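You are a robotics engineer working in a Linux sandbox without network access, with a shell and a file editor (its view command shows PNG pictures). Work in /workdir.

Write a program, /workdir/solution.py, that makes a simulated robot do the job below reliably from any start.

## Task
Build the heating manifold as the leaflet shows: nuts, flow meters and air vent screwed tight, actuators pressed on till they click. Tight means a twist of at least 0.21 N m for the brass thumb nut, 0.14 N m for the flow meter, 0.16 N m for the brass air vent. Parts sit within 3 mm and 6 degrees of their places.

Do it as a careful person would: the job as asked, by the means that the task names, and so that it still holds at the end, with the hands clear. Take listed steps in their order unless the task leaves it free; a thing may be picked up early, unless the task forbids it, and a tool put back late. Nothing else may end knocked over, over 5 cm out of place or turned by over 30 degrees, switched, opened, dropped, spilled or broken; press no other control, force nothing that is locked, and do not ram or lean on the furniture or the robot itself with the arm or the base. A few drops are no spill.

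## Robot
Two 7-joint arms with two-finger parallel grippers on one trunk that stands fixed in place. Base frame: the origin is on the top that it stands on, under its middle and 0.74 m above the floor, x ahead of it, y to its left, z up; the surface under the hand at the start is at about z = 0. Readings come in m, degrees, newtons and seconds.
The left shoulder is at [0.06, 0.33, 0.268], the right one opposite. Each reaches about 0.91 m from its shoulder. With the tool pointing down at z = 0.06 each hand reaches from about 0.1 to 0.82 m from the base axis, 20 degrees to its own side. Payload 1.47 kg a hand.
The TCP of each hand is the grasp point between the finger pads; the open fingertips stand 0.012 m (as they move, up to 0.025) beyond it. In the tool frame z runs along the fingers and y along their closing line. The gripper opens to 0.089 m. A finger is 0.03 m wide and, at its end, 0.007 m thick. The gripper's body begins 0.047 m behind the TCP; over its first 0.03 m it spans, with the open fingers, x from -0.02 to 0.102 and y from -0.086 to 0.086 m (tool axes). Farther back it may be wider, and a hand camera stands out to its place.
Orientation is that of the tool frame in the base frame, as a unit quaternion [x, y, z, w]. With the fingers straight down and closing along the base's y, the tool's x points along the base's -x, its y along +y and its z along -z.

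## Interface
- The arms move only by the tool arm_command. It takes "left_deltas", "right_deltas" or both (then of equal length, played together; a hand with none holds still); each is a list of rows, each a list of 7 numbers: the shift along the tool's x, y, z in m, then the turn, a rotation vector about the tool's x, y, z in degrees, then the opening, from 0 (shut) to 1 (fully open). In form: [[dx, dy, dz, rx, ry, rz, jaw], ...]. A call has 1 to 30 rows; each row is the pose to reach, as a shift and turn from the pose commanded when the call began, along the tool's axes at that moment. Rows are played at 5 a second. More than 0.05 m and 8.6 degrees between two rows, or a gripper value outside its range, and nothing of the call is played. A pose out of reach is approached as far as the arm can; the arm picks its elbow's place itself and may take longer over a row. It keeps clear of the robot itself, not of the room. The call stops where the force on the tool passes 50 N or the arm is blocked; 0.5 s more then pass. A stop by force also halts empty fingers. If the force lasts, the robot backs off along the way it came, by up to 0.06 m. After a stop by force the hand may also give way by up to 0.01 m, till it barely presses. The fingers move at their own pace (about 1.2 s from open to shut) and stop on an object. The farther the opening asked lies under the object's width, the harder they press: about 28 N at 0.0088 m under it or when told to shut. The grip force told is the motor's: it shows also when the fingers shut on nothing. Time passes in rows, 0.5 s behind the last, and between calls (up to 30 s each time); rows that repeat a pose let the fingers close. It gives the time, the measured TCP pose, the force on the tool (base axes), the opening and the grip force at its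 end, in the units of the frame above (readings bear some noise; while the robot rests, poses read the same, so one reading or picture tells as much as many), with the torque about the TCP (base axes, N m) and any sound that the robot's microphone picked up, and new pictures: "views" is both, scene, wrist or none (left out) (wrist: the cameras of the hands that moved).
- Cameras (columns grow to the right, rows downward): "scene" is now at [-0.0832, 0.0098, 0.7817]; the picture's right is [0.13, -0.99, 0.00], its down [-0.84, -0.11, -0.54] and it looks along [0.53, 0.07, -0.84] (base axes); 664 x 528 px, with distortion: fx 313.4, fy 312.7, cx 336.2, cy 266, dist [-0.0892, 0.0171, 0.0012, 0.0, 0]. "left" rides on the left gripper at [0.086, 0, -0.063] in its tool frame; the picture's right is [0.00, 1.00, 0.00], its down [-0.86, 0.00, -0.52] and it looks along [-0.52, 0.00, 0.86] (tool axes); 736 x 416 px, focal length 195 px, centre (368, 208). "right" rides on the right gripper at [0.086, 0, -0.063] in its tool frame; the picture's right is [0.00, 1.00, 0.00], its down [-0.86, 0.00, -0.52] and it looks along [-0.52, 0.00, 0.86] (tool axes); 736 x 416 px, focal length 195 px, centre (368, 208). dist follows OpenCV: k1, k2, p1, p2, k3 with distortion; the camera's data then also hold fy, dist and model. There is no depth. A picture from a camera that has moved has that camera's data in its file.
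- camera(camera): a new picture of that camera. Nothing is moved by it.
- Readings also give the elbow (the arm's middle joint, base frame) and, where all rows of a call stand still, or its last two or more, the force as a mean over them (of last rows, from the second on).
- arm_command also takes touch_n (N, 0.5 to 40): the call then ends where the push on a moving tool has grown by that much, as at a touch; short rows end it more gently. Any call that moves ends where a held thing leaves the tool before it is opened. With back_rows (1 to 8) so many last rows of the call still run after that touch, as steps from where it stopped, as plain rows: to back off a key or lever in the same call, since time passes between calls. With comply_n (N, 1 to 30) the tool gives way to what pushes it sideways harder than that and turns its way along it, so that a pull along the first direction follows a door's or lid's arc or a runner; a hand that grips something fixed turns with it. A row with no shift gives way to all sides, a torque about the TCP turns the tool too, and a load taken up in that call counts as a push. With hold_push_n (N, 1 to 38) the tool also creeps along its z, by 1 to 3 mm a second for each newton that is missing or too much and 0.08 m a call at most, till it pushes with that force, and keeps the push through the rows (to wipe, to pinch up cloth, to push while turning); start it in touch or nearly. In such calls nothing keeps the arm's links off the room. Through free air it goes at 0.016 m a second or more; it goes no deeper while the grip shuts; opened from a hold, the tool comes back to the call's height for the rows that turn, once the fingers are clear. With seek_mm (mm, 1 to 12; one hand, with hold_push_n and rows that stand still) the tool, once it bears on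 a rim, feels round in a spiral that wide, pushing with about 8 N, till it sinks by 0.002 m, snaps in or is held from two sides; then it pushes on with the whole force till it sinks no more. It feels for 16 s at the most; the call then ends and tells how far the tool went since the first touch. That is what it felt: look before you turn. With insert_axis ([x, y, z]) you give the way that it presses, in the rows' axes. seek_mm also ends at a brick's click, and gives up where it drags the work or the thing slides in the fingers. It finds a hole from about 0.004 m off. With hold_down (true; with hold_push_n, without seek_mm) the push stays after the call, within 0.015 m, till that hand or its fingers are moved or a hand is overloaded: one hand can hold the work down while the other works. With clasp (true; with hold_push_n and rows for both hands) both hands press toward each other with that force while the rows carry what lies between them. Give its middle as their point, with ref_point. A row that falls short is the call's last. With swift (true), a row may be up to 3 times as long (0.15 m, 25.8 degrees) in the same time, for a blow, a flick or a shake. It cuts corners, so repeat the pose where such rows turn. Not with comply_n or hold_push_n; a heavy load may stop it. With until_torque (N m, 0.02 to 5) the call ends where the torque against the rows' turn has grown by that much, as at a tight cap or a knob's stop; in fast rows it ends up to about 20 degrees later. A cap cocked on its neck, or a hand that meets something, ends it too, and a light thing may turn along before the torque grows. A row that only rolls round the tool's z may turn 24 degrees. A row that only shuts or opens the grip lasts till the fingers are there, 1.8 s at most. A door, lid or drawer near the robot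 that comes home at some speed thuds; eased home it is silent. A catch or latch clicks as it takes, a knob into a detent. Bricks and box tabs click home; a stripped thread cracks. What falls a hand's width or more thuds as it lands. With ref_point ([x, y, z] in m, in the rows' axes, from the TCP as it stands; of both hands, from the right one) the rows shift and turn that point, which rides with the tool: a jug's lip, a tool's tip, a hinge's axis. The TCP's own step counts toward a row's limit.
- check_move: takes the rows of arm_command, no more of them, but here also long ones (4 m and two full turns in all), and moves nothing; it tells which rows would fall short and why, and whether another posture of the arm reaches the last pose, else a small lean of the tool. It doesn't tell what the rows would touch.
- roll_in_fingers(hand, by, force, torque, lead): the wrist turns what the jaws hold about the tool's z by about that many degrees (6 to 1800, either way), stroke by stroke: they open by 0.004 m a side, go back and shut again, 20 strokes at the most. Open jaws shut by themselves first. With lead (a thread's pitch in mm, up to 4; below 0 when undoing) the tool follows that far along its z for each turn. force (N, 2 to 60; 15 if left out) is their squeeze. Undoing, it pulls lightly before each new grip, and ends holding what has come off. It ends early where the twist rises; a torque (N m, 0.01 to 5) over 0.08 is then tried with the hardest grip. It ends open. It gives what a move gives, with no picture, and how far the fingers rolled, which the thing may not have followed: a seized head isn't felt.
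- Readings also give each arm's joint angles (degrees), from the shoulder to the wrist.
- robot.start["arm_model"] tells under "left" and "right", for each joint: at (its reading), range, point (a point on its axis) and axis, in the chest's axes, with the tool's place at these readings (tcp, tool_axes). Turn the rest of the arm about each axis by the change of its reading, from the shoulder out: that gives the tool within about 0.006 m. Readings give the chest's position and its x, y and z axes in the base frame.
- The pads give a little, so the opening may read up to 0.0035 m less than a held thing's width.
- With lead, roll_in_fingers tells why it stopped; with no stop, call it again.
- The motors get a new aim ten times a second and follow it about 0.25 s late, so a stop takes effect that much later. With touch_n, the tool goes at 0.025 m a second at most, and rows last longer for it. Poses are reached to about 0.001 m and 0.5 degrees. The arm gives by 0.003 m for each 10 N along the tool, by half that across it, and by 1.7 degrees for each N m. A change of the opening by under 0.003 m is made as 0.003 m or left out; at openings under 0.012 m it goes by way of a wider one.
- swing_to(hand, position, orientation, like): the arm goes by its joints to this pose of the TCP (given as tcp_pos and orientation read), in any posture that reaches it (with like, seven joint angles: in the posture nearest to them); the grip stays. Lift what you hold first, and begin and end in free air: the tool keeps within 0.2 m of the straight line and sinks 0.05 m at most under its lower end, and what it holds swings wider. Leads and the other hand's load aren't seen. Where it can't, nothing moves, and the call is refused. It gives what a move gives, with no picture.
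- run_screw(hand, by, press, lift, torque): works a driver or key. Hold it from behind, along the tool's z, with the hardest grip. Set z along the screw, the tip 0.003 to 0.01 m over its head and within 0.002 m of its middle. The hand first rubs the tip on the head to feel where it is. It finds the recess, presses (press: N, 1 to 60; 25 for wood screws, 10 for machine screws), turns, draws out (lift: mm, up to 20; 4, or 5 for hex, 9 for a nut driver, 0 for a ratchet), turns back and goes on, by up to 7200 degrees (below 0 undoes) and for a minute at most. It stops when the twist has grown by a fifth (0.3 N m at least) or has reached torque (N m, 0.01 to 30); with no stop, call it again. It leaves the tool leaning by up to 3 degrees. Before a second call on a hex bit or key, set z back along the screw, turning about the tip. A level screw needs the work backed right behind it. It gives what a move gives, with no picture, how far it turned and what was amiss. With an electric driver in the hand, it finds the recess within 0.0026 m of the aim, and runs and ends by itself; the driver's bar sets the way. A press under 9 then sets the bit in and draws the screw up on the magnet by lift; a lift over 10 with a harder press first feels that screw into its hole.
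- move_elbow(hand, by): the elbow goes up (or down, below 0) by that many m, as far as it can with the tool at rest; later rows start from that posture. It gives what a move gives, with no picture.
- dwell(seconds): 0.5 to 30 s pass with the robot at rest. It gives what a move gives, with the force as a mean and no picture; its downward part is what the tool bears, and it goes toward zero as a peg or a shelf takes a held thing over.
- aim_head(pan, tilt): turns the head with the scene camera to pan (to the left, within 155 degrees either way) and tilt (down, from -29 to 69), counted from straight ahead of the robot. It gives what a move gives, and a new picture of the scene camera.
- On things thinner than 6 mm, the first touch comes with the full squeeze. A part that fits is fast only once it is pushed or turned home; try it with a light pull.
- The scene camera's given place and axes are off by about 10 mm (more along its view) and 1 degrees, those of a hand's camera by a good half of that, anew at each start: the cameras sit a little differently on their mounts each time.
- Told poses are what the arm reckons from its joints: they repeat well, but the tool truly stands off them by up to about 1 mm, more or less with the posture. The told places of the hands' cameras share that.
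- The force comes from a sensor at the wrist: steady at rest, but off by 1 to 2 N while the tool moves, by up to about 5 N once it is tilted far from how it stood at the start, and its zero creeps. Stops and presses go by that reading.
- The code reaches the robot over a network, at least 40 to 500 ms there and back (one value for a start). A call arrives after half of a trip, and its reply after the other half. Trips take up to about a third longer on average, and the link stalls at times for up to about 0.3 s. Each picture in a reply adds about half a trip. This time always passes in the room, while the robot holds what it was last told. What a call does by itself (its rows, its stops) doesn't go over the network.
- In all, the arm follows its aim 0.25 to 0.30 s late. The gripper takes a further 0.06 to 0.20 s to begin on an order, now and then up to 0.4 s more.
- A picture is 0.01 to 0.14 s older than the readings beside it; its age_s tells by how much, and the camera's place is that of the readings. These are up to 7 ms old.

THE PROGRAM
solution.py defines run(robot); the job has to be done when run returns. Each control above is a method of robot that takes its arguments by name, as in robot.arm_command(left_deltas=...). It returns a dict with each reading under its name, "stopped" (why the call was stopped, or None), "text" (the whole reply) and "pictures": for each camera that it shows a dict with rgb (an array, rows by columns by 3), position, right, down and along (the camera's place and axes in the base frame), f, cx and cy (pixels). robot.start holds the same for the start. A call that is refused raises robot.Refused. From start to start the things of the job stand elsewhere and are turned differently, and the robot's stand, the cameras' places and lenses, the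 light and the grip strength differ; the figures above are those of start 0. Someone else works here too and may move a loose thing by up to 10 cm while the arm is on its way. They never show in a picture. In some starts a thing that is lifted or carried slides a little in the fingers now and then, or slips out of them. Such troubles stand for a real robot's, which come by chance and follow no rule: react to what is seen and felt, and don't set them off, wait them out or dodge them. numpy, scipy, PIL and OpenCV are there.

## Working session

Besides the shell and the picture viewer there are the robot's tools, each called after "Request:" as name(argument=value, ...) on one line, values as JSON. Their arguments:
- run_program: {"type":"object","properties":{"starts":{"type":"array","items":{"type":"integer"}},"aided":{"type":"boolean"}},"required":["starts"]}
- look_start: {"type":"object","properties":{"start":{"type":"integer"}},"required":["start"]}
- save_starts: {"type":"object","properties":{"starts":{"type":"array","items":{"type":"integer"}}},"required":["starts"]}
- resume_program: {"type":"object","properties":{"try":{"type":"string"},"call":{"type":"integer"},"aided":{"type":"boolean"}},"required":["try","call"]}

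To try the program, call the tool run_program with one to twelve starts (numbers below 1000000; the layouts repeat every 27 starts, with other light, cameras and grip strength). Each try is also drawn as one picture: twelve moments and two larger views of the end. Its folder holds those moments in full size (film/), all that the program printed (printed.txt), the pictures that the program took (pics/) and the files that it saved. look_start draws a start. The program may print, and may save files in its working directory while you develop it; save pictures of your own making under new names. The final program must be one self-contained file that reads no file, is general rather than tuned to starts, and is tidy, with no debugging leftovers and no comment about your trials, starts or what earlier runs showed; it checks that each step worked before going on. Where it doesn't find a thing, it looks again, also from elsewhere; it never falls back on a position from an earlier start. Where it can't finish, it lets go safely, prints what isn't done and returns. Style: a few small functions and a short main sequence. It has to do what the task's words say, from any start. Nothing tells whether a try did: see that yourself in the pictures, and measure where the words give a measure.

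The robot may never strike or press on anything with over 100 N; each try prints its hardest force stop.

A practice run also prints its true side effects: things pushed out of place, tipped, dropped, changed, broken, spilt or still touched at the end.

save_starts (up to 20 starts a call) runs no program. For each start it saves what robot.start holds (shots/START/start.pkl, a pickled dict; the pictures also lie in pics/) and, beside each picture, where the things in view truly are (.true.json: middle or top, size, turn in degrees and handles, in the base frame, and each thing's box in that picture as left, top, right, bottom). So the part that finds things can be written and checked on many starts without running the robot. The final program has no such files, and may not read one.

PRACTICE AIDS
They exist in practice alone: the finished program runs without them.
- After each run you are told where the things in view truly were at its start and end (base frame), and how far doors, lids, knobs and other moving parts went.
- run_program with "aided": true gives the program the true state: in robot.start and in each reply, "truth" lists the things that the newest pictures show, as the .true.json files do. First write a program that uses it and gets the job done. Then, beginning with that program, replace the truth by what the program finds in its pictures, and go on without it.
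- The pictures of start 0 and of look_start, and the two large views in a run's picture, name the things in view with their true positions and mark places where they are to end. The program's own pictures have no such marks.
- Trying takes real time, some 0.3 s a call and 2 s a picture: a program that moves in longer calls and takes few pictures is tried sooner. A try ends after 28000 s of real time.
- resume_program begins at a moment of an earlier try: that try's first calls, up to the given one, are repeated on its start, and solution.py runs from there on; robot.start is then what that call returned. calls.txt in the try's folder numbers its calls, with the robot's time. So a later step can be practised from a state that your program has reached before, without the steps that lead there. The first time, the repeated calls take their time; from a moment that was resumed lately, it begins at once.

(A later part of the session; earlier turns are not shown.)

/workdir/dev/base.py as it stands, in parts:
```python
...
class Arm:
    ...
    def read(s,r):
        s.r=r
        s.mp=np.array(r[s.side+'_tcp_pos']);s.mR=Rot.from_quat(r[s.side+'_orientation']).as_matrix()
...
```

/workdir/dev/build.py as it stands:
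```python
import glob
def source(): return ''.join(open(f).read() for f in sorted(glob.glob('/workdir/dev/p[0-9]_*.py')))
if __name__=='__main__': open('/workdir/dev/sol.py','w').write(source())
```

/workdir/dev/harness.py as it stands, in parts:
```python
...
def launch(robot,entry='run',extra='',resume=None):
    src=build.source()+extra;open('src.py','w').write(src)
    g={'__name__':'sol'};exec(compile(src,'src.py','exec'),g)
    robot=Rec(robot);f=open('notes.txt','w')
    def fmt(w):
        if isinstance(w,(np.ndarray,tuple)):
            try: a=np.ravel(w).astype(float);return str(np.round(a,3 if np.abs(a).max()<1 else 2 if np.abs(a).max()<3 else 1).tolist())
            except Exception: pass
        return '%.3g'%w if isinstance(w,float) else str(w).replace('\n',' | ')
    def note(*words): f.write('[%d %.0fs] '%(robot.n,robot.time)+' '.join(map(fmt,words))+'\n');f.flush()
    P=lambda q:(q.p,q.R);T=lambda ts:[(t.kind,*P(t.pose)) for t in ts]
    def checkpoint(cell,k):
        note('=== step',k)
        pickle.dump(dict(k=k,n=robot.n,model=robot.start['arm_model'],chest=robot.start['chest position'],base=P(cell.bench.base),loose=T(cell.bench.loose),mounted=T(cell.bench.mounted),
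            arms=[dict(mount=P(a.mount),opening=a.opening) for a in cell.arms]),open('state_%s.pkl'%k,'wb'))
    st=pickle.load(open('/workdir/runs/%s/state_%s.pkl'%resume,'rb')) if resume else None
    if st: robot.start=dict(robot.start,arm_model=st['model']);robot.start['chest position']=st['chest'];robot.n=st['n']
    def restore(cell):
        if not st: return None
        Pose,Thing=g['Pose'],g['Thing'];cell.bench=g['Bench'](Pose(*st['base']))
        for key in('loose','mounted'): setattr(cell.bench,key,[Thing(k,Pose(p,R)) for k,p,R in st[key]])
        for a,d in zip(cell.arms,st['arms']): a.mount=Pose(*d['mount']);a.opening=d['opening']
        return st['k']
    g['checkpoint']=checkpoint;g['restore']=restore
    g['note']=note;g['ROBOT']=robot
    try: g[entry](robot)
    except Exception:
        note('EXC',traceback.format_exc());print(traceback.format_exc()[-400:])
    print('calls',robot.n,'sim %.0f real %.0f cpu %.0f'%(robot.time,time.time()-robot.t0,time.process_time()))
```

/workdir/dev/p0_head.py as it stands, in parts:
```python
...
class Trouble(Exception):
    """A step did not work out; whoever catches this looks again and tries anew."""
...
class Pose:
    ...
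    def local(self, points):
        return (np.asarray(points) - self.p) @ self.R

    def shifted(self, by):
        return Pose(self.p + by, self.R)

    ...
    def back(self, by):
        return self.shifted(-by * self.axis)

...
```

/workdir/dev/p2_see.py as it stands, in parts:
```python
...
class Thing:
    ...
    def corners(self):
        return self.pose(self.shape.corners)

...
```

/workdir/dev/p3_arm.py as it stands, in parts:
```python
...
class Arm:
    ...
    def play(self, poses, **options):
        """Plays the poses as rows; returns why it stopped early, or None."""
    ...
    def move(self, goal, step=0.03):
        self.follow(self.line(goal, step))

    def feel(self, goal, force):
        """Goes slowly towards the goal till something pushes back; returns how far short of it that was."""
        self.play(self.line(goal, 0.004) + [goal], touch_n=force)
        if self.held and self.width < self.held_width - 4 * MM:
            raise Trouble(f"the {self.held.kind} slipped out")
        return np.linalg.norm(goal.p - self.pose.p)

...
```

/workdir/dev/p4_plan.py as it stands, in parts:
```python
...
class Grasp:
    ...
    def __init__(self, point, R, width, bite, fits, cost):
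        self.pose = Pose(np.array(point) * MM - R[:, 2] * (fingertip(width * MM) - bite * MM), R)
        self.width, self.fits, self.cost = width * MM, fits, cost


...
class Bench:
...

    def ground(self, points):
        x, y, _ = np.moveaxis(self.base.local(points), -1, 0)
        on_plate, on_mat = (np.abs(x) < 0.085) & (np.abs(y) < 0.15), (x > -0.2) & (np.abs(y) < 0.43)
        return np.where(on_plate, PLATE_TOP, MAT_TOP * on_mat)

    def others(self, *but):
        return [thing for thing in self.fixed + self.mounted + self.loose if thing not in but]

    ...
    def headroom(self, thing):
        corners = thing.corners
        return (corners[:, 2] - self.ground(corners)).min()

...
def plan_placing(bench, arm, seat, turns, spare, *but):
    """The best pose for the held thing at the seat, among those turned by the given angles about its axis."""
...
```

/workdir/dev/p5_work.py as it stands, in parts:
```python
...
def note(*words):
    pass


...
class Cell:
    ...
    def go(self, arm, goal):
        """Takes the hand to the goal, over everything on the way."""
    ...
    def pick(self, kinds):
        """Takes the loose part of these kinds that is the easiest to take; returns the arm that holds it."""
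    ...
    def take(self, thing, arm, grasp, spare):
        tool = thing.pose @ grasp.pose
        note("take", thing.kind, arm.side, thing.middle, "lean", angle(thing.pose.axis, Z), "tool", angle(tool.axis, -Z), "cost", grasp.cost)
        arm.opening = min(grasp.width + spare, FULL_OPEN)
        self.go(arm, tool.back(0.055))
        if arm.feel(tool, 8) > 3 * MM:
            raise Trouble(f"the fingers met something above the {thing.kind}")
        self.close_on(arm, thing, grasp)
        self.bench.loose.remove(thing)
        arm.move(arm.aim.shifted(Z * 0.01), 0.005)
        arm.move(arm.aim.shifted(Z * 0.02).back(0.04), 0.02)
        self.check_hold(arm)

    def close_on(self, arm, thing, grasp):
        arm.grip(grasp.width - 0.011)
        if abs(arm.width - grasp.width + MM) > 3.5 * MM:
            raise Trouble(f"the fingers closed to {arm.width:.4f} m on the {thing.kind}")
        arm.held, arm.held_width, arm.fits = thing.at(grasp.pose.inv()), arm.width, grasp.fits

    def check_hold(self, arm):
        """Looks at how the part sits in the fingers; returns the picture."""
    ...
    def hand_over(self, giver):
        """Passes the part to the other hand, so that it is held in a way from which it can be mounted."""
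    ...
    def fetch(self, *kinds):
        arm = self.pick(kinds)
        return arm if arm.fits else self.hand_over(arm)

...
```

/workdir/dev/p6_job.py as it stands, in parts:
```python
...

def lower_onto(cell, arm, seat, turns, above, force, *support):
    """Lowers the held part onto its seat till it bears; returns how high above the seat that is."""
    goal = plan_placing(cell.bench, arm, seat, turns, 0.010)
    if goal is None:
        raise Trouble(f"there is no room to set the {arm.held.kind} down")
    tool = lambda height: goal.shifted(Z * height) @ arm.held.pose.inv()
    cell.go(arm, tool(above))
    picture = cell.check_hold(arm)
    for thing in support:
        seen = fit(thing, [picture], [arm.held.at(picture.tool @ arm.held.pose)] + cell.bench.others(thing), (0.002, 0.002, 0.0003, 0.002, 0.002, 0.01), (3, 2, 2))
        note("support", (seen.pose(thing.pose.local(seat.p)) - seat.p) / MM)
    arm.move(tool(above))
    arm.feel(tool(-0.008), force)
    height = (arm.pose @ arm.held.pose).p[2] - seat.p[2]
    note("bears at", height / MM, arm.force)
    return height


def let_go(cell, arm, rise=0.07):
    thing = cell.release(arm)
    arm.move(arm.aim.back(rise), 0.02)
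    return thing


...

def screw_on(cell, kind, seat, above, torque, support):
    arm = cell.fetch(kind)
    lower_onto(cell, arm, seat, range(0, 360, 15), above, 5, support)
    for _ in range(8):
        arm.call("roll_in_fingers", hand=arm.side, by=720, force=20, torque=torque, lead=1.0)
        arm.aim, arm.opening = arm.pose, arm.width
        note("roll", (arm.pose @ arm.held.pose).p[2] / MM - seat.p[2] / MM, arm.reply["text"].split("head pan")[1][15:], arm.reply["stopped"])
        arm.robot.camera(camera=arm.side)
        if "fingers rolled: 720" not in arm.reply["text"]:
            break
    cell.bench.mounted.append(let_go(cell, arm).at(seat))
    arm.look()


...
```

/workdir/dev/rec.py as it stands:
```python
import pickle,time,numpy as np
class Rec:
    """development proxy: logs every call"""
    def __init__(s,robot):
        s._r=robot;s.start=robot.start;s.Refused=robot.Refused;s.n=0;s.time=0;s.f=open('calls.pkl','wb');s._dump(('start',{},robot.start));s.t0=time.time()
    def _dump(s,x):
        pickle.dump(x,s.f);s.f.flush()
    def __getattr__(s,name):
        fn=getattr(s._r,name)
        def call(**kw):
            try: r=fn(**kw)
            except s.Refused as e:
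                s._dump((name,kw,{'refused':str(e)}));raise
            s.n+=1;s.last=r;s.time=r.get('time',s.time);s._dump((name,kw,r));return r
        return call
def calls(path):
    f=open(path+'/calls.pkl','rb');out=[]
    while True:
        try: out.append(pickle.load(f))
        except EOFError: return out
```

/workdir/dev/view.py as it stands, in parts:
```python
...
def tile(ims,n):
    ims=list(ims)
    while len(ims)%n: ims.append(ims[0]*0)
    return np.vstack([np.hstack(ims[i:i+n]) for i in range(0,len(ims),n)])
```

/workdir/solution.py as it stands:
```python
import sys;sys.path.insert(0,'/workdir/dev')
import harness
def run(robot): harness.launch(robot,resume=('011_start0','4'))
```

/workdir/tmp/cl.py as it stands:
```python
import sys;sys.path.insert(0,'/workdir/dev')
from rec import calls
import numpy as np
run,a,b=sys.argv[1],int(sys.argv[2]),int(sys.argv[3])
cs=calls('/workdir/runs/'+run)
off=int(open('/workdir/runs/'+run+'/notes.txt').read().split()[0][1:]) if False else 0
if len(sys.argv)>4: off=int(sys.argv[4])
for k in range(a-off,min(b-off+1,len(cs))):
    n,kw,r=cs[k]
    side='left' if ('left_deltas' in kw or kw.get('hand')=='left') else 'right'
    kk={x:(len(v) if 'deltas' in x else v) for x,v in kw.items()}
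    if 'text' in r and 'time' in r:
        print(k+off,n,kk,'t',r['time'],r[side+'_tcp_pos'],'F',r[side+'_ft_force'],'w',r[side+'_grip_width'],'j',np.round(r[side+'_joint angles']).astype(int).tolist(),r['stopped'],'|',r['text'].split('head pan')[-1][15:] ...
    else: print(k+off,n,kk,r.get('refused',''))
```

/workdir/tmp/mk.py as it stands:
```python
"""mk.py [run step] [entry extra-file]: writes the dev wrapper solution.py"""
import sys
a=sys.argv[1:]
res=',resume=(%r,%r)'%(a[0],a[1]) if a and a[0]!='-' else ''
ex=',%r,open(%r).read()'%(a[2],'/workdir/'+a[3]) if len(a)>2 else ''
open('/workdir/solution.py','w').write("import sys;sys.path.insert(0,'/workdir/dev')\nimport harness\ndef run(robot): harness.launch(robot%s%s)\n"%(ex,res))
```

```bash
cd /workdir; cut -c1-500 runs/013_start0/notes.txt | grep -v EXC; python3 tmp/cl.py 013_start0 129 149 118; ls runs/013_start0/pics
```

```text
[120 289s] found [('actuator', [572.0, -211.0, 29.0]), ('actuator', [334.0, -208.0, 30.0]), ('actuator', [463.0, -174.0, 30.0]), ('red thermometer', [358.0, -290.0, 25.0]), ('collar', [417.0, -374.0, 15.0]), ('collar', [534.0, -371.0, 16.0]), ('blue thermometer', [312.0, -393.0, 11.0]), ('collar', [194.0, -280.0, 9.0]), ('nut', [194.0, 89.0, 7.0]), ('meter', [464.0, -363.0, 20.0]), ('vent', [248.0, -393.0, 17.0]), ('meter', [367.0, -143.0, 20.0]), ('nut', [210.0, -198.0, 16.0]), ('meter', [531.0
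[120 289s] === step 4
[128 311s] take nut left [0.21, -0.197, 0.016] lean 0.00395 tool 0.00395 cost 0
[134 322s] hold nut moved [-1.07, -0.37, 0.57] turned 2.65 [-0.49, 0.632]
[136 327s] hold nut moved [-0.393, -0.217, 0.111] turned 1.26 [-0.962, 0.617]
[136 327s] support [0.869, 0.29, 0.02]
[138 331s] bears at 15.2 [0.0, 0.0, -0.3]
[139 352s] roll 13.7 7.6] | fingers rolled: 190.0 | strokes: 2 | stopped: the grip shut on nothing the grip shut on nothing
[143 356s] === step 5
[147 362s] take nut left [0.193, 0.091, 0.007] lean 0.00134 tool 12 cost 15.6
129 arm_command {'left_deltas': 2} t 313.3 [0.209, -0.1964, 0.0939] F [0.0, 0.1, 0.2] w 0.044 j [74, 24, 0, 109, 0, 47, 76] None | 7.6]
130 arm_command {'left_deltas': 15, 'touch_n': 8} t 317.2 [0.2095, -0.1969, 0.0381] F [0.2, 0.2, 0.3] w 0.044 j [74, 30, 0, 110, 0, 40, 76] None | 7.6]
131 arm_command {'left_deltas': 1} t 318.8 [0.2095, -0.1971, 0.0383] F [0.1, -0.4, 0.7] w 0.0276 j [74, 30, 0, 110, 0, 40, 76] None | 7.6]
132 arm_command {'left_deltas': 4} t 320.4 [0.2095, -0.1969, 0.0482] F [0.0, -0.2, -0.2] w 0.0276 j [74, 29, 1, 110, 0, 41, 76] None | 7.6]
133 arm_command {'left_deltas': 4} t 322.1 [0.2098, -0.1967, 0.1087] F [-0.1, 0.1, -0.1] w 0.0276 j [73, 22, 1, 108, 0, 50, 76] None | 7.6]
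134 camera {'camera': 'left'} 
135 arm_command {'left_deltas': 16} t 326.8 [0.408, 0.1371, 0.1489] F [-0.1, 0.2, -0.1] w 0.0276 j [50, -9, -20, 141, -6, 46, 38] None | 7.6]
136 camera {'camera': 'left'} 
137 arm_command {'left_deltas': 2} t 328.6 [0.4082, 0.1371, 0.1486] F [-0.2, 0.3, 0.2] w 0.0276 j [50, -9, -20, 140, -5, 47, 37] None | 7.6]
138 arm_command {'left_deltas': 11, 'touch_n': 5} t 330.6 [0.4086, 0.1369, 0.1329] F [0.0, 0.0, -0.3] w 0.0272 j [50, -7, -20, 141, -4, 44, 36] stopped in row 6 (left hand): the force on the tool changed by as much as was asked; the commanded pose now lies on the row's line, as far along as the tool got | 7.6] stopped in row 6 (left hand): the force on the tool changed by as much as was asked; the commanded pose now lies on the row's line, as far along as the tool got
139 roll_in_fingers {'hand': 'left', 'by': 720, 'force': 20, 'torque': 0.3, 'lead': 1.0} t 352.1 [0.4079, 0.1369, 0.1314] F [-0.6, -0.3, 1.3] w 0.0 j [41, -6, -12, 142, -3, 44, 25] the grip shut on nothing | 7.6] fingers rolled: 190.0 strokes: 2 stopped: the grip shut on nothing
140 camera {'camera': 'left'} 
141 arm_command {'left_deltas': 1} t 354.1 [0.4081, 0.1372, 0.1323] F [0.5, 1.6, 2.5] w 0.0116 j [41, -6, -12, 141, -3, 44, 25] None | 7.6]
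142 arm_command {'left_deltas': 5} t 355.9 [0.4055, 0.1373, 0.2012] F [0.0, 0.1, 0.4] w 0.012 j [40, -14, -10, 136, -4, 56, 26] None | 7.6]
143 camera {'camera': 'left'} 
144 arm_command {'left_deltas': 12} t 359.9 [0.0963, 0.113, 0.1061] F [0.1, -0.1, 0.3] w 0.0888 j [66, -46, 18, 174, 17, 52, 55] None | 7.6]
145 camera {'camera': 'left'} 
146 arm_command {'left_deltas': 4} t 362.1 [0.1945, 0.0895, 0.1057] F [-0.1, 0.1, 0.1] w 0.0888 j [52, -28, 10, 165, 7, 43, 42] None | 7.6]
147 camera {'camera': 'left'} 
148 arm_command {'left_deltas': 7} t 365.1 [0.2083, 0.0914, 0.0823] F [0.1, -0.1, 0.4] w 0.044 j [48, -16, 5, 159, 15, 45, 42] None | 7.6]
149 arm_command {'left_deltas': 15, 'touch_n': 8} t 368.9 [0.1979, 0.09, 0.0348] F [0.8, 0.5, 1.6] w 0.044 j [50, -7, 6, 162, 20, 33, 40] stopped in row 15 (left hand): the force on the tool changed by as much as was asked; the commanded pose now lies on the row's line, as far along as the tool got | 7.6] stopped in row 15 (left hand): the force on the tool changed by as much as was asked; the commanded pose now lies on the row's line, as far along as the tool got
155_left.json
155_left.png
159_left.json
159_left.png
166_left.json
166_left.png
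168_left.json
168_left.png
173_left.json
173_left.png
176_left.json
176_left.png
178_left.json
178_left.png
180_left.json
180_left.png
```

```bash
cd /workdir; cat > tmp/pp.py <<'EOF'
"""pp.py run scale x0 x1 y0 y1 n ids... : crops of program pictures (ids = index among camera calls, or file prefix)"""
import sys,glob,cv2,numpy as np
sys.path.insert(0,'/workdir/dev');import view
run,sc=sys.argv[1],float(sys.argv[2]);x0,x1,y0,y1,n=map(int,sys.argv[3:8])
fs=sorted(f for f in glob.glob('/workdir/runs/%s/pics/*.png'%run))
ims=[]
for i in sys.argv[8:]:
    f=[f for f in fs if f.split('/')[-1].startswith(i[1:])][0] if i[0]=='f' else fs[int(i)]
    im=cv2.resize(cv2.imread(f)[y0:y1,x0:x1],None,fx=sc,fy=sc,interpolation=cv2.INTER_CUBIC);cv2.putText(im,f.split('/')[-1][:-4],(4,14),0,0.5,(0,255,255),1);ims.append(im)
cv2.imwrite('/workdir/tmp/a.png',view.tile(ims,n))
EOF
python3 tmp/pp.py 013_start0 3 270 470 120 280 3 f159 f166 f168 f173 f176 f180
```

```text
(no output)
```

View /workdir/tmp/a.png

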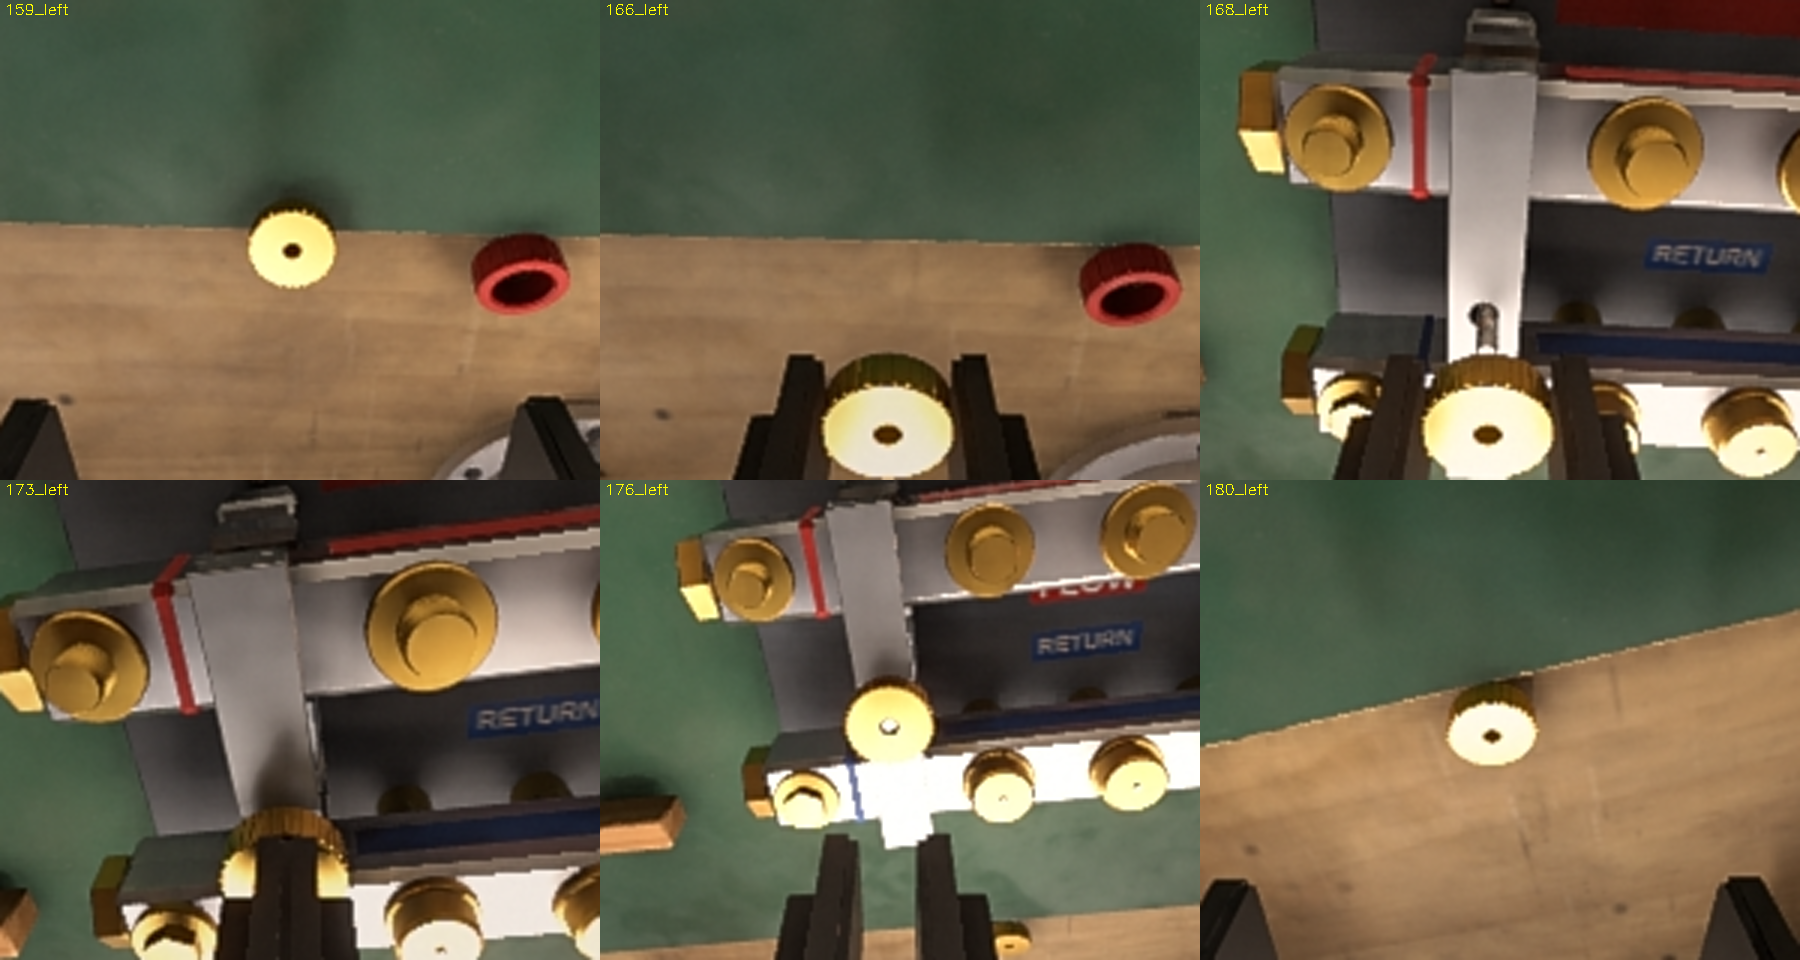

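```bash
cd /workdir; head -3 runs/013_start0/calls.txt; tail -14 runs/013_start0/calls.txt; grep -c . runs/011_start0/calls.txt; sed -n 1,8p runs/011_start0/calls.txt
```

```text
1 1.6 s dwell
2 2.9 s dwell
3 9.6 s arm_command
136 327.1 s camera
137 328.6 s arm_command
138 330.6 s arm_command
139 352.1 s roll_in_fingers
140 352.5 s camera
141 354.1 s arm_command
142 355.9 s arm_command
143 356.3 s camera
144 359.9 s arm_command
145 360.2 s camera
146 362.1 s arm_command
147 362.4 s camera
148 365.1 s arm_command
149 368.9 s arm_command
122
1 1.6 s dwell
2 2.9 s dwell
3 9.6 s arm_command
4 11.4 s arm_command
5 11.8 s camera
6 19.0 s arm_command
7 21.2 s arm_command
8 21.5 s camera
```

```bash
cd /workdir; python3 - <<'EOF'
p='dev/harness.py';s=open(p).read()
s=s.replace('''    def checkpoint(cell,k):
        note('=== step',k)
        pickle.dump(dict(k=k,''','''    cur=[0]
    def checkpoint(cell,k):
        if isinstance(k,int): cur[0]=k
        else: k='%d%s'%(cur[0],k)
        note('=== step',k)
        pickle.dump(dict(k=cur[0],''')
s=s.replace("opening=a.opening) for a in cell.arms])","opening=a.opening,held=a.held and (a.held.kind,*P(a.held.pose),a.held_width,a.fits)) for a in cell.arms])")
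s=s.replace("a.opening=d['opening']\n","a.opening=d['opening'];h=d.get('held');a.held,a.held_width,a.fits=(Thing(h[0],Pose(h[1],h[2])),h[3],h[4]) if h else (None,0,False)\n        cur[0]=st['k']\n")
s=s.replace("    robot=Rec(robot);","    robot=Rec(robot);g0={}\n    ")
s=s.replace("    def restore(cell):","    if st: g['START_OPENING']={'left':st['arms'][0]['opening'],'right':st['arms'][1]['opening']}\n    def restore(cell):")
open(p,'w').write(s)

p='dev/p5_work.py';s=open(p).read()
s=s.replace('''        arm = self.pick(kinds)
        return arm if arm.fits else self.hand_over(arm)''','''        arm = next((arm for arm in self.arms if arm.held and arm.held.kind in kinds), None) or self.pick(kinds)
        checkpoint(self, "p")
        arm = arm if arm.fits else self.hand_over(arm)
        checkpoint(self, "h")
        return arm''')
s=s.replace('''        if arm.feel(tool, 8) > 3 * MM:
            raise Trouble(f"the fingers met something above the {thing.kind}")
''','''        if arm.feel(tool, 8) > max(grasp.bite - MM, 2 * MM):
            raise Trouble(f"the fingers met something above the {thing.kind}")
''')
s=s.replace('''        arm.held, arm.held_width, arm.fits = thing.at(grasp.pose.inv()), arm.width, grasp.fits''','''        short = grasp.pose.axis @ (grasp.pose.p - thing.pose.local(arm.pose.p))
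        arm.held, arm.held_width, arm.fits = thing.at(grasp.pose.back(short).inv()), arm.width, grasp.fits''')
open(p,'w').write(s)
p='dev/p4_plan.py';s=open(p).read()
s=s.replace("self.width, self.fits, self.cost = width * MM, fits, cost","self.width, self.bite, self.fits, self.cost = width * MM, bite * MM, fits, cost")
s=s.replace('''    def ground(self, points):
        x, y, _ = np.moveaxis(self.base.local(points), -1, 0)
        on_plate, on_mat = (np.abs(x) < 0.085) & (np.abs(y) < 0.15), (x > -0.2) & (np.abs(y) < 0.43)''','''    def ground(self, points, margin=0.0):
        x, y, _ = np.moveaxis(self.base.local(points), -1, 0)
        on_plate, on_mat = (np.abs(x) < 0.085 + margin) & (np.abs(y) < 0.15 + margin), (x > -0.2 - margin) & (np.abs(y) < 0.43 + margin)''')
s=s.replace("return (corners[:, 2] - self.ground(corners)).min()","return (corners[:, 2] - self.ground(corners, 5 * MM)).min()")
open(p,'w').write(s)

p='dev/p6_job.py';s=open(p).read()
old=s[s.index('def lower_onto'):s.index('def let_go')]
new='''def tail(arm):
    return arm.reply["text"].split("head pan")[1][20:]


def lower_onto(cell, arm, seat, turns, above, force, support, rim=None):
    """Lowers the held part onto its seat till it bears; returns how high above the seat that is."""
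    goal = plan_placing(cell.bench, arm, seat, turns, 0.010)
    if goal is None:
        raise Trouble(f"there is no room to set the {arm.held.kind} down")
    tool = lambda height: goal.shifted(Z * height) @ arm.held.pose.inv()
    cell.go(arm, tool(above))
    picture = cell.check_hold(arm)
    seen = fit(support, [picture], [arm.held.at(picture.tool @ arm.held.pose)] + cell.bench.others(support), (0.002, 0.002, 0.0003, 0.002, 0.002, 0.01), (3, 2, 2))
    shift = (seen.pose(support.pose.local(seat.p)) - seat.p) * [1, 1, 0]
    note("support", shift / MM)
    goal = goal.shifted(shift)
    arm.move(tool(above))
    arm.feel(tool(-0.008), force)
    height = lambda: (arm.pose @ arm.held.pose).p[2] - seat.p[2]
    note("bears at", height() / MM, arm.force, "off", ((arm.pose @ arm.held.pose).p - seat.p)[:2] / MM)
    if rim and height() > rim:
        arm.play([arm.aim] * 10, hold_push_n=8, seek_mm=4, insert_axis=(-arm.aim.R[2]).tolist())
        note("sought", height() / MM, arm.force, "off", ((arm.pose @ arm.held.pose).p - seat.p)[:2] / MM, tail(arm))
    return height()


'''
s=s.replace(old,new)
s=s.replace("def screw_on(cell, kind, seat, above, torque, support):","def screw_on(cell, kind, seat, above, torque, support, rim=0.011):")
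s=s.replace("""    lower_onto(cell, arm, seat, range(0, 360, 15), above, 5, support)
    for _""","""    lower_onto(cell, arm, seat, range(0, 360, 15), above, 5, support, rim)
    checkpoint(cell, "s")
    for _""")
s=s.replace('arm.reply["text"].split("head pan")[1][15:], arm.reply["stopped"]','tail(arm)')
s=s.replace('''if "fingers rolled: 720" not in arm.reply["text"]:''','''if arm.reply["stopped"]:''')
open(p,'w').write(s)
EOF
python3 -c "
import sys;sys.path.insert(0,'dev')
from rec import calls
r=calls('runs/013_start0')[139-118][2];print({k:v for k,v in r.items() if k not in('truth','text')})"
```

```text
{'stopped': 'the grip shut on nothing', 'time': 352.1, 'left_tcp_pos': [0.4079, 0.1369, 0.1314], 'left_orientation': [0.998, -0.056, 0.013, -0.001], 'left_ft_force': [-0.6, -0.3, 1.3], 'left_mean force': [-0.56, -0.33, 1.35], 'left_torque': [-0.06, -0.01, 0.01], 'left_grip_width': 0.0, 'left_grasp_force': 17.2, 'left_joint angles': [40.9, -6.4, -11.6, 141.5, -2.9, 43.5, 25.1], 'left_elbow': [0.0809, 0.3261, 0.565], 'right_tcp_pos': [0.1599, -0.5505, 0.2989], 'right_orientation': [1.0, 0.002, -0.001, -0.004], 'right_ft_force': [0.0, -0.4, -0.1], 'right_mean force': [-0.01, -0.22, -0.01], 'right_torque': [0.06, 0.01, 0.01], 'right_grip_width': 0.0324, 'right_grasp_force': 0.1, 'right_joint angles': [-48.6, -48.8, -11.3, 143.3, -8.4, 85.4, -55.6], 'right_elbow': [-0.0711, -0.197, 0.5], 'chest position': [-0.0002, 0.0, 0.2681], 'chest axes': [[1.0, 0.0, 0.0], [0.0, 1.0, 0.0], [0.0, 0.0, 1.0]], 'head pan, tilt': [7.3, 57.6], 'fingers rolled': 190.0, 'strokes': 2, 'pictures': {}}
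```

Request:
resume_program(try="011_start0", call=118, aided=true)

```text
start 0: the program ran to its end; ended at 898 s after 174 calls; force stops 0; side effects: none; picture: runs/014_start0/film.png
truly, at the start (base frame, m): red flow bar middle [0.485, 0.441, 0.047], turned 11.0 degrees; blue return bar middle [0.286, 0.373, 0.047], turned 90.0 degrees; clamp strap middle [0.199, 0.256, 0.012], turned -159.0 degrees; clamp strap middle [0.245, -0.055, 0.014], turned 65.0 degrees; red lock collar middle [0.194, -0.279, 0.011], turned -122.0 degrees; red lock collar middle [0.417, -0.375, 0.016], turned 8.0 degrees; red lock collar middle [0.534, -0.372, 0.016], turned -156.0 degrees; red thermometer middle [0.358, -0.29, 0.025], turned -60.0 degrees; blue thermometer middle [0.313, -0.394, 0.012], turned 174.0 degrees; brass thumb nut middle [0.195, 0.089, 0.009], turned -163.0 degrees; brass thumb nut middle [0.209, -0.198, 0.016], turned -128.0 degrees; flow meter middle [0.531, -0.31, 0.02], turned -157.0 degrees; flow meter middle [0.365, -0.143, 0.02], turned -143.0 degrees; flow meter middle [0.464, -0.362, 0.02], turned 99.0 degrees; brass air vent middle [0.248, -0.394, 0.02], turned -60.0 degrees; white actuator middle [0.334, -0.208, 0.03], turned 87.0 degrees
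truly, at the end (base frame, m): red flow bar middle [0.454, 0.05, 0.061], turned -90.0 degrees; blue return bar middle [0.364, 0.05, 0.06], turned -90.0 degrees; clamp strap middle [0.407, -0.039, 0.08], turned 90.0 degrees; clamp strap middle [0.407, 0.139, 0.079], turned 91.0 degrees; red lock collar middle [0.194, -0.279, 0.011], turned -122.0 degrees; red lock collar middle [0.455, 0.102, 0.087], turned 56.0 degrees; red lock collar middle [0.534, -0.372, 0.016], turned -156.0 degrees; red thermometer middle [0.358, -0.29, 0.025], turned -60.0 degrees; blue thermometer middle [0.313, -0.394, 0.012], turned 174.0 degrees; brass thumb nut middle [0.38, 0.021, 0.024], turned 166.0 degrees; brass thumb nut middle [0.408, 0.138, 0.094], turned -166.0 degrees; flow meter middle [0.454, 0.05, 0.116], turned 148.0 degrees; flow meter middle [0.503, 0.044, 0.02], turned -149.0 degrees; flow meter middle [0.496, 0.084, 0.024], turned -51.0 degrees; brass air vent middle [0.249, -0.395, 0.02], turned -59.0 degrees; white actuator middle [0.334, -0.208, 0.03], turned 87.0 degrees
 ~~~~~~^^^^^^^^^^^
  File "src.py", line 1309, in let_go
    arm.move(arm.aim.back(rise), 0.02)
    ~~~~~~~~^^^^^^^^^^^^^^^^^^^^^^^^^^
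  File "src.py", line 824, in move
    self.follow(self.line(goal, step))
    ~~~~~~~~~~~^^^^^^^^^^^^^^^^^^^^^^^
  File "src.py", line 821, in follow
    raise Trouble(f"the {self.side} arm was held up: {why}")
sol.Trouble: the right arm was held up: it fell short

calls 292 sim 898 real 1402 cpu 11
```

```bash
cd /workdir; cut -c1-420 runs/014_start0/notes.txt | grep -v -e EXC -e found
```

```text
[120 289s] === step 4
[128 309s] take nut left [0.21, -0.197, 0.016] lean 0.00279 tool 0.00279 cost 0
[134 320s] hold nut moved [-1.01, -0.24, 0.41] turned 2.35 [-0.546, 0.575]
[134 320s] === step 4p
[134 320s] === step 4h
[136 325s] hold nut moved [-1.94, -0.33, 1.4] turned 2.84 [-1.29, 0.46]
[136 325s] support [0.968, 0.464, 0.0]
[138 329s] bears at 15.8 [-0.2, -0.1, 1.0] off [1.24, 0.31]
[139 334s] sought 3.11 [0.4, -0.6, 0.4] off [-1.25, 0.55] stopped in row 10 (left hand): it sank and bears again, or is held from two sides; the commanded pose is now the measured one
[139 334s] === step 4s
[140 376s] roll 3.06 fingers rolled: 720.0 | strokes: 5
[142 429s] roll 2.2 fingers rolled: 720.0 | strokes: 5
[144 480s] roll 0.654 fingers rolled: 720.0 | strokes: 5
[146 502s] roll -0.46 fingers rolled: 10.0 | strokes: 2 | stopped: the twist at the wrist rose to the torque asked for
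[150 506s] === step 5
[161 532s] take nut right [0.193, 0.089, 0.007] lean 0.000825 tool 12 cost 31.6
[167 543s] hold nut moved [-1.29, 0.25, 1.71] turned 20.4 [-1.3, 0.46]
[167 543s] === step 5p
[167 543s] === step 5h
[169 547s] hold nut moved [-0.864, -0.18, 0.478] turned 4.15 [-1.05, 0.36]
[169 547s] support [0.391, -0.107, 0.0]
[171 551s] bears at 13.9 [1.0, -0.2, 0.3] off [2.22, 0.09]
[172 561s] sought 6.8 [-2.1, 0.7, -0.3] off [-5.9, 10.0] stopped in row 10 (right hand): it sank and bears again, or is held from two sides; the commanded pose is now the measured one
[172 561s] === step 5s
[173 580s] roll 14.4 fingers rolled: 40.0 | strokes: 1 | stopped: the grip shut on nothing
[177 583s] === step 6
[181 590s] take meter right [0.366, -0.142, 0.02] lean 97 tool 0.00478 cost 75
[187 602s] hold meter moved [-2.03, 0.19, 0.03] turned 11 [0.449, 0.38]
[187 602s] === step 6p
[190 612s] hold meter moved [-0.116, -0.018, -0.126] turned 0.646 [0.967, 0.361]
[192 614s] handover sees [-1.48, -1.53, -0.89] 3.51 [1.7, 0.24]
[194 619s] forces [-0.8, 2.5, 3.1] [0.1, -4.1, -3.3]
[198 628s] hold meter moved [0.616, 0.138, 0.5] turned 8.57 [1.8, 0.29]
[198 628s] === step 6h
[200 632s] hold meter moved [-0.437, -0.068, -0.195] turned 1.55 [1.68, 0.26]
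[200 632s] support [-0.03, 1.27, -0.0]
[202 636s] bears at 8.41 [0.2, 0.1, 0.5] off [0.292, 0.416]
[202 636s] === step 6s
[203 657s] roll 7.99 fingers rolled: 230.0 | strokes: 2 | stopped: the grip shut on nothing
[207 661s] === step 7
[212 675s] take meter right [0.532, -0.31, 0.018] lean 97.7 tool 0.281 cost 75
[218 686s] hold meter moved [-2.69, 0.28, -0.55] turned 9.66 [0.922, 0.361]
[218 686s] === step 7p
[222 701s] hold meter moved [0.64, 0.01, -1.17] turned 1.41 [1.13, 0.33]
[224 703s] handover sees [-0.42, -2.94, -1.81] 0.95 [1.37, 0.21]
[226 708s] forces [-1.6, 1.4, 6.3] [0.6, -3.6, -6.4]
[230 717s] hold meter moved [-2.75, 0.23, 0.72] turned 3.02 [1.22, 0.23]
[230 717s] === step 7h
[234 728s] hold meter moved [1.25, 0.02, 1.84] turned 4.73 [1.66, 0.24]
[234 728s] support [-0.564, 0.757, 0.0]
[236 732s] bears at 6.06 [0.7, -0.1, 0.6] off [-0.75, 1.04]
[236 732s] === step 7s
[237 767s] roll 10.8 fingers rolled: 364.0 | strokes: 4 | stopped: the twist at the wrist rose to the torque asked for
[241 771s] === step 8
[246 783s] take meter right [0.464, -0.363, 0.019] lean 97 tool 0.00838 cost 95
[252 794s] hold meter moved [-1.01, 0.59, 1.28] turned 1.07 [0.492, 0.415]
[252 794s] === step 8p
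[255 805s] hold meter moved [-0.449, 0.311, 0.307] turned 0.525 [0.982, 0.453]
[257 807s] handover sees [0.872, -0.397, 0.928] 1.15 [1.72, 0.39]
[259 812s] forces [0.3, 0.1, 0.5] [-1.3, -2.0, -0.5]
[263 821s] hold meter moved [-0.3, -0.21, 2.62] turned 1.48 [1.64, 0.34]
[263 821s] === step 8h
[265 825s] hold meter moved [0.47, -0.16, 2.47] turned 5.84 [1.56, 0.31]
[265 825s] support [-0.21, 1.64, 0.0]
[267 829s] bears at 5.82 [-0.1, 0.2, 0.5] off [-0.01, 1.69]
[267 829s] === step 8s
[268 850s] roll 3.49 fingers rolled: 230.0 | strokes: 2 | stopped: the grip shut on nothing
[272 854s] === step 9
[277 866s] take collar right [0.418, -0.374, 0.016] lean 0.00394 tool 0.00394 cost 0
[283 877s] hold collar moved [-3.7, 0.5, 2.0] turned 5.49 [1.61, 0.58]
[283 877s] === step 9p
[283 877s] === step 9h
[285 882s] hold collar moved [0.534, 0.186, 0.112] turned 2.71 [1.81, 0.5]
[285 882s] support [1.13, 0.95, 0.0]
[287 889s] bears at -7.09 [-1.2, -1.7, 2.8] off [1.45, 1.13]
[289 892s] press 8 -10.7 [-2.3, -1.9, 6.4] 
[290 894s] press 15 -13.2 [-7.7, -7.3, 15.3] 
```

View /workdir/runs/014_start0/film.png

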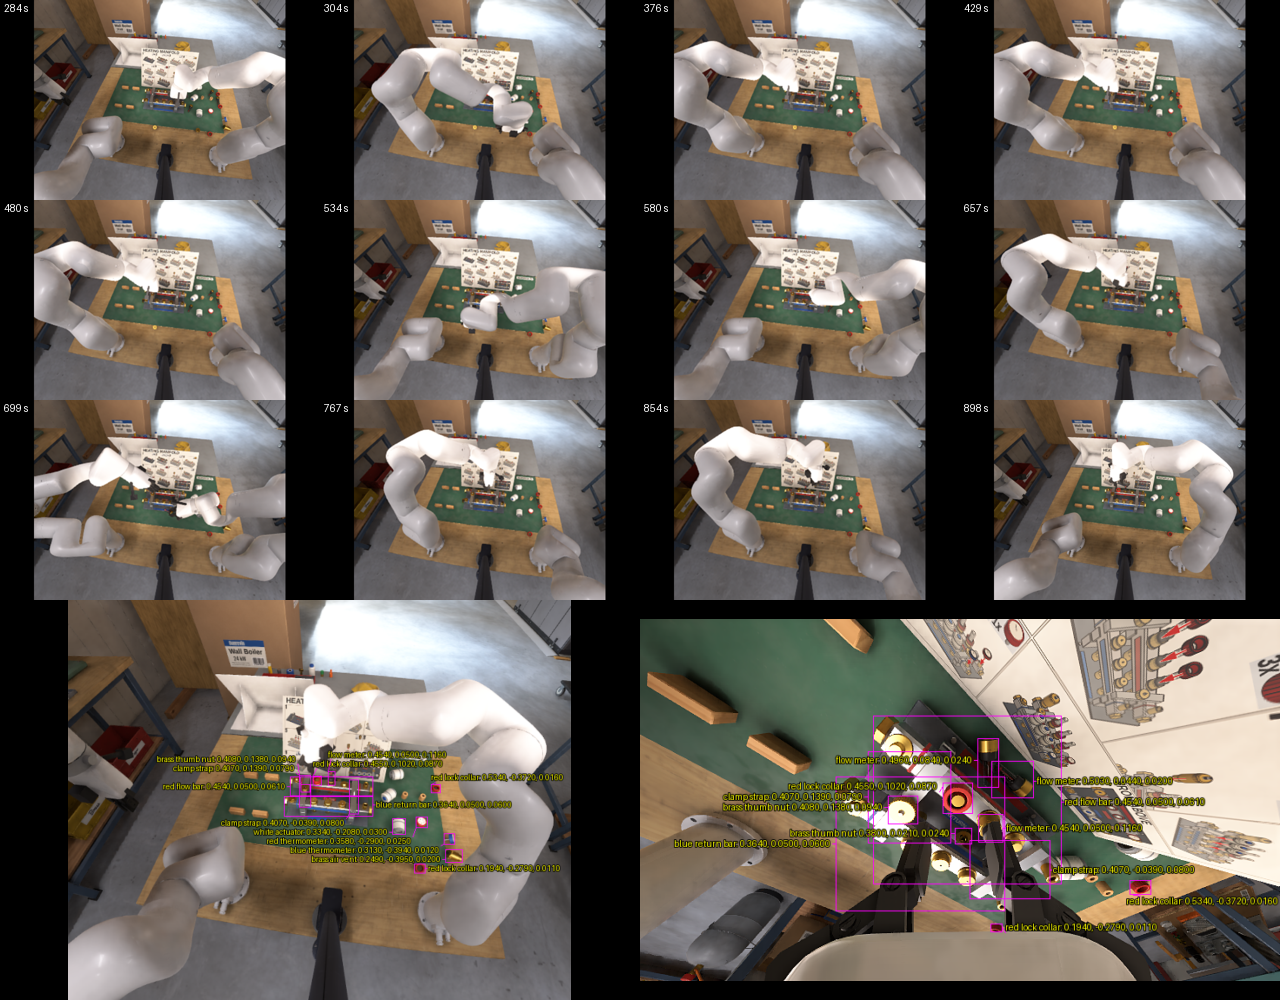

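```bash
cd /workdir
python3 - <<'EOF'
import sys;sys.path.insert(0,'/workdir/dev')
from rec import calls
import numpy as np
cs=calls('/workdir/runs/014_start0')
for k,(n,kw,r) in enumerate(cs):
    if n=='camera':
        p=r['pictures'][kw['camera']];c=np.array(p['position'])
        ts=[t for t in r['truth'] if np.linalg.norm(np.array(t['centre'])-c)<0.135]
        if k+118 in(134,136,167,169,187,190,192,198,200,204,234,238,265,283): print(k+118,kw['camera'],[{a:b for a,b in t.items() if a not in('box','size')} for t in ts[:2]])
import glob
fs=sorted(glob.glob('/workdir/runs/014_start0/pics/*.png'))
ks=[k+118 for k,(n,kw,r) in enumerate(cs) if n=='camera'];print(len(fs),len(ks),dict(zip(ks,range(99))))
EOF
```

```text
134 left [{'name': 'brass thumb nut', 'centre': [0.209, -0.197, 0.086], 'yaw': -128.0, 'tilt': 1, 'foot_top_z': [0.079, 0.093]}]
136 left [{'name': 'brass thumb nut', 'centre': [0.408, 0.137, 0.125], 'yaw': -139.0, 'tilt': 3, 'foot_top_z': [0.117, 0.133]}]
167 right [{'name': 'brass thumb nut', 'centre': [0.187, 0.089, 0.078], 'yaw': -162.0, 'tilt': 15, 'foot_top_z': [0.066, 0.089]}]
169 right [{'name': 'brass thumb nut', 'centre': [0.409, -0.038, 0.129], 'yaw': -163.0, 'tilt': 35, 'foot_top_z': [0.113, 0.145]}]
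187 right [{'name': 'flow meter', 'centre': [0.365, -0.142, 0.09], 'yaw': -143.0, 'tilt': 97, 'foot_top_z': [0.071, 0.109]}]
190 right [{'name': 'flow meter', 'centre': [0.27, 0.015, 0.123], 'yaw': -108.0, 'tilt': 54, 'foot_top_z': [0.092, 0.153]}]
192 left [{'name': 'blue return bar', 'centre': [0.364, 0.05, 0.06], 'yaw': -90.0, 'tilt': 0, 'foot_top_z': [0.023, 0.098]}, {'name': 'clamp strap', 'centre': [0.407, 0.139, 0.079], 'yaw': 91.0, 'tilt': 0, 'foot_top_z': [0.072, 0.087]}]
198 left [{'name': 'blue return bar', 'centre': [0.364, 0.05, 0.06], 'yaw': -90.0, 'tilt': 0, 'foot_top_z': [0.023, 0.098]}, {'name': 'clamp strap', 'centre': [0.407, 0.139, 0.079], 'yaw': 91.0, 'tilt': 0, 'foot_top_z': [0.072, 0.087]}]
200 left [{'name': 'flow meter', 'centre': [0.453, 0.099, 0.139], 'yaw': -100.0, 'tilt': 6, 'foot_top_z': [0.107, 0.171]}]
204 left []
234 left [{'name': 'brass thumb nut', 'centre': [0.408, 0.138, 0.094], 'yaw': -166.0, 'tilt': 0, 'foot_top_z': [0.087, 0.101]}, {'name': 'flow meter', 'centre': [0.453, 0.052, 0.14], 'yaw': -121.0, 'tilt': 4, 'foot_top_z': [0.108, 0.172]}]
238 left [{'name': 'clamp strap', 'centre': [0.407, -0.039, 0.08], 'yaw': 90.0, 'tilt': 0, 'foot_top_z': [0.072, 0.087]}, {'name': 'flow meter', 'centre': [0.454, 0.05, 0.116], 'yaw': 148.0, 'tilt': 0, 'foot_top_z': [0.085, 0.147]}]
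265 left [{'name': 'flow meter', 'centre': [0.457, -0.001, 0.139], 'yaw': -60.0, 'tilt': 2, 'foot_top_z': [0.107, 0.17]}]
283 right [{'name': 'red lock collar', 'centre': [0.417, -0.375, 0.086], 'yaw': 8.0, 'tilt': 0, 'foot_top_z': [0.079, 0.092]}]
49 49 {124: 0, 128: 1, 134: 2, 136: 3, 141: 4, 143: 5, 145: 6, 147: 7, 150: 8, 152: 9, 154: 10, 157: 11, 161: 12, 167: 13, 169: 14, 174: 15, 177: 16, 179: 17, 181: 18, 187: 19, 190: 20, 192: 21, 198: 22, 200: 23, 204: 24, 207: 25, 210: 26, 212: 27, 218: 28, 222: 29, 224: 30, 230: 31, 234: 32, 238: 33, 241: 34, 244: 35, 246: 36, 252: 37, 255: 38, 257: 39, 263: 40, 265: 41, 269: 42, 272: 43, 275: 44, 277: 45, 283: 46, 285: 47, 288: 48}
```

```bash
cd /workdir; python3 tmp/pp.py 014_start0 2.6 290 450 150 330 5 2 3 13 14 46 19 20 21 22 23 28 29 30 31 32 33 37 39 40 41
```

```text
(no output)
```

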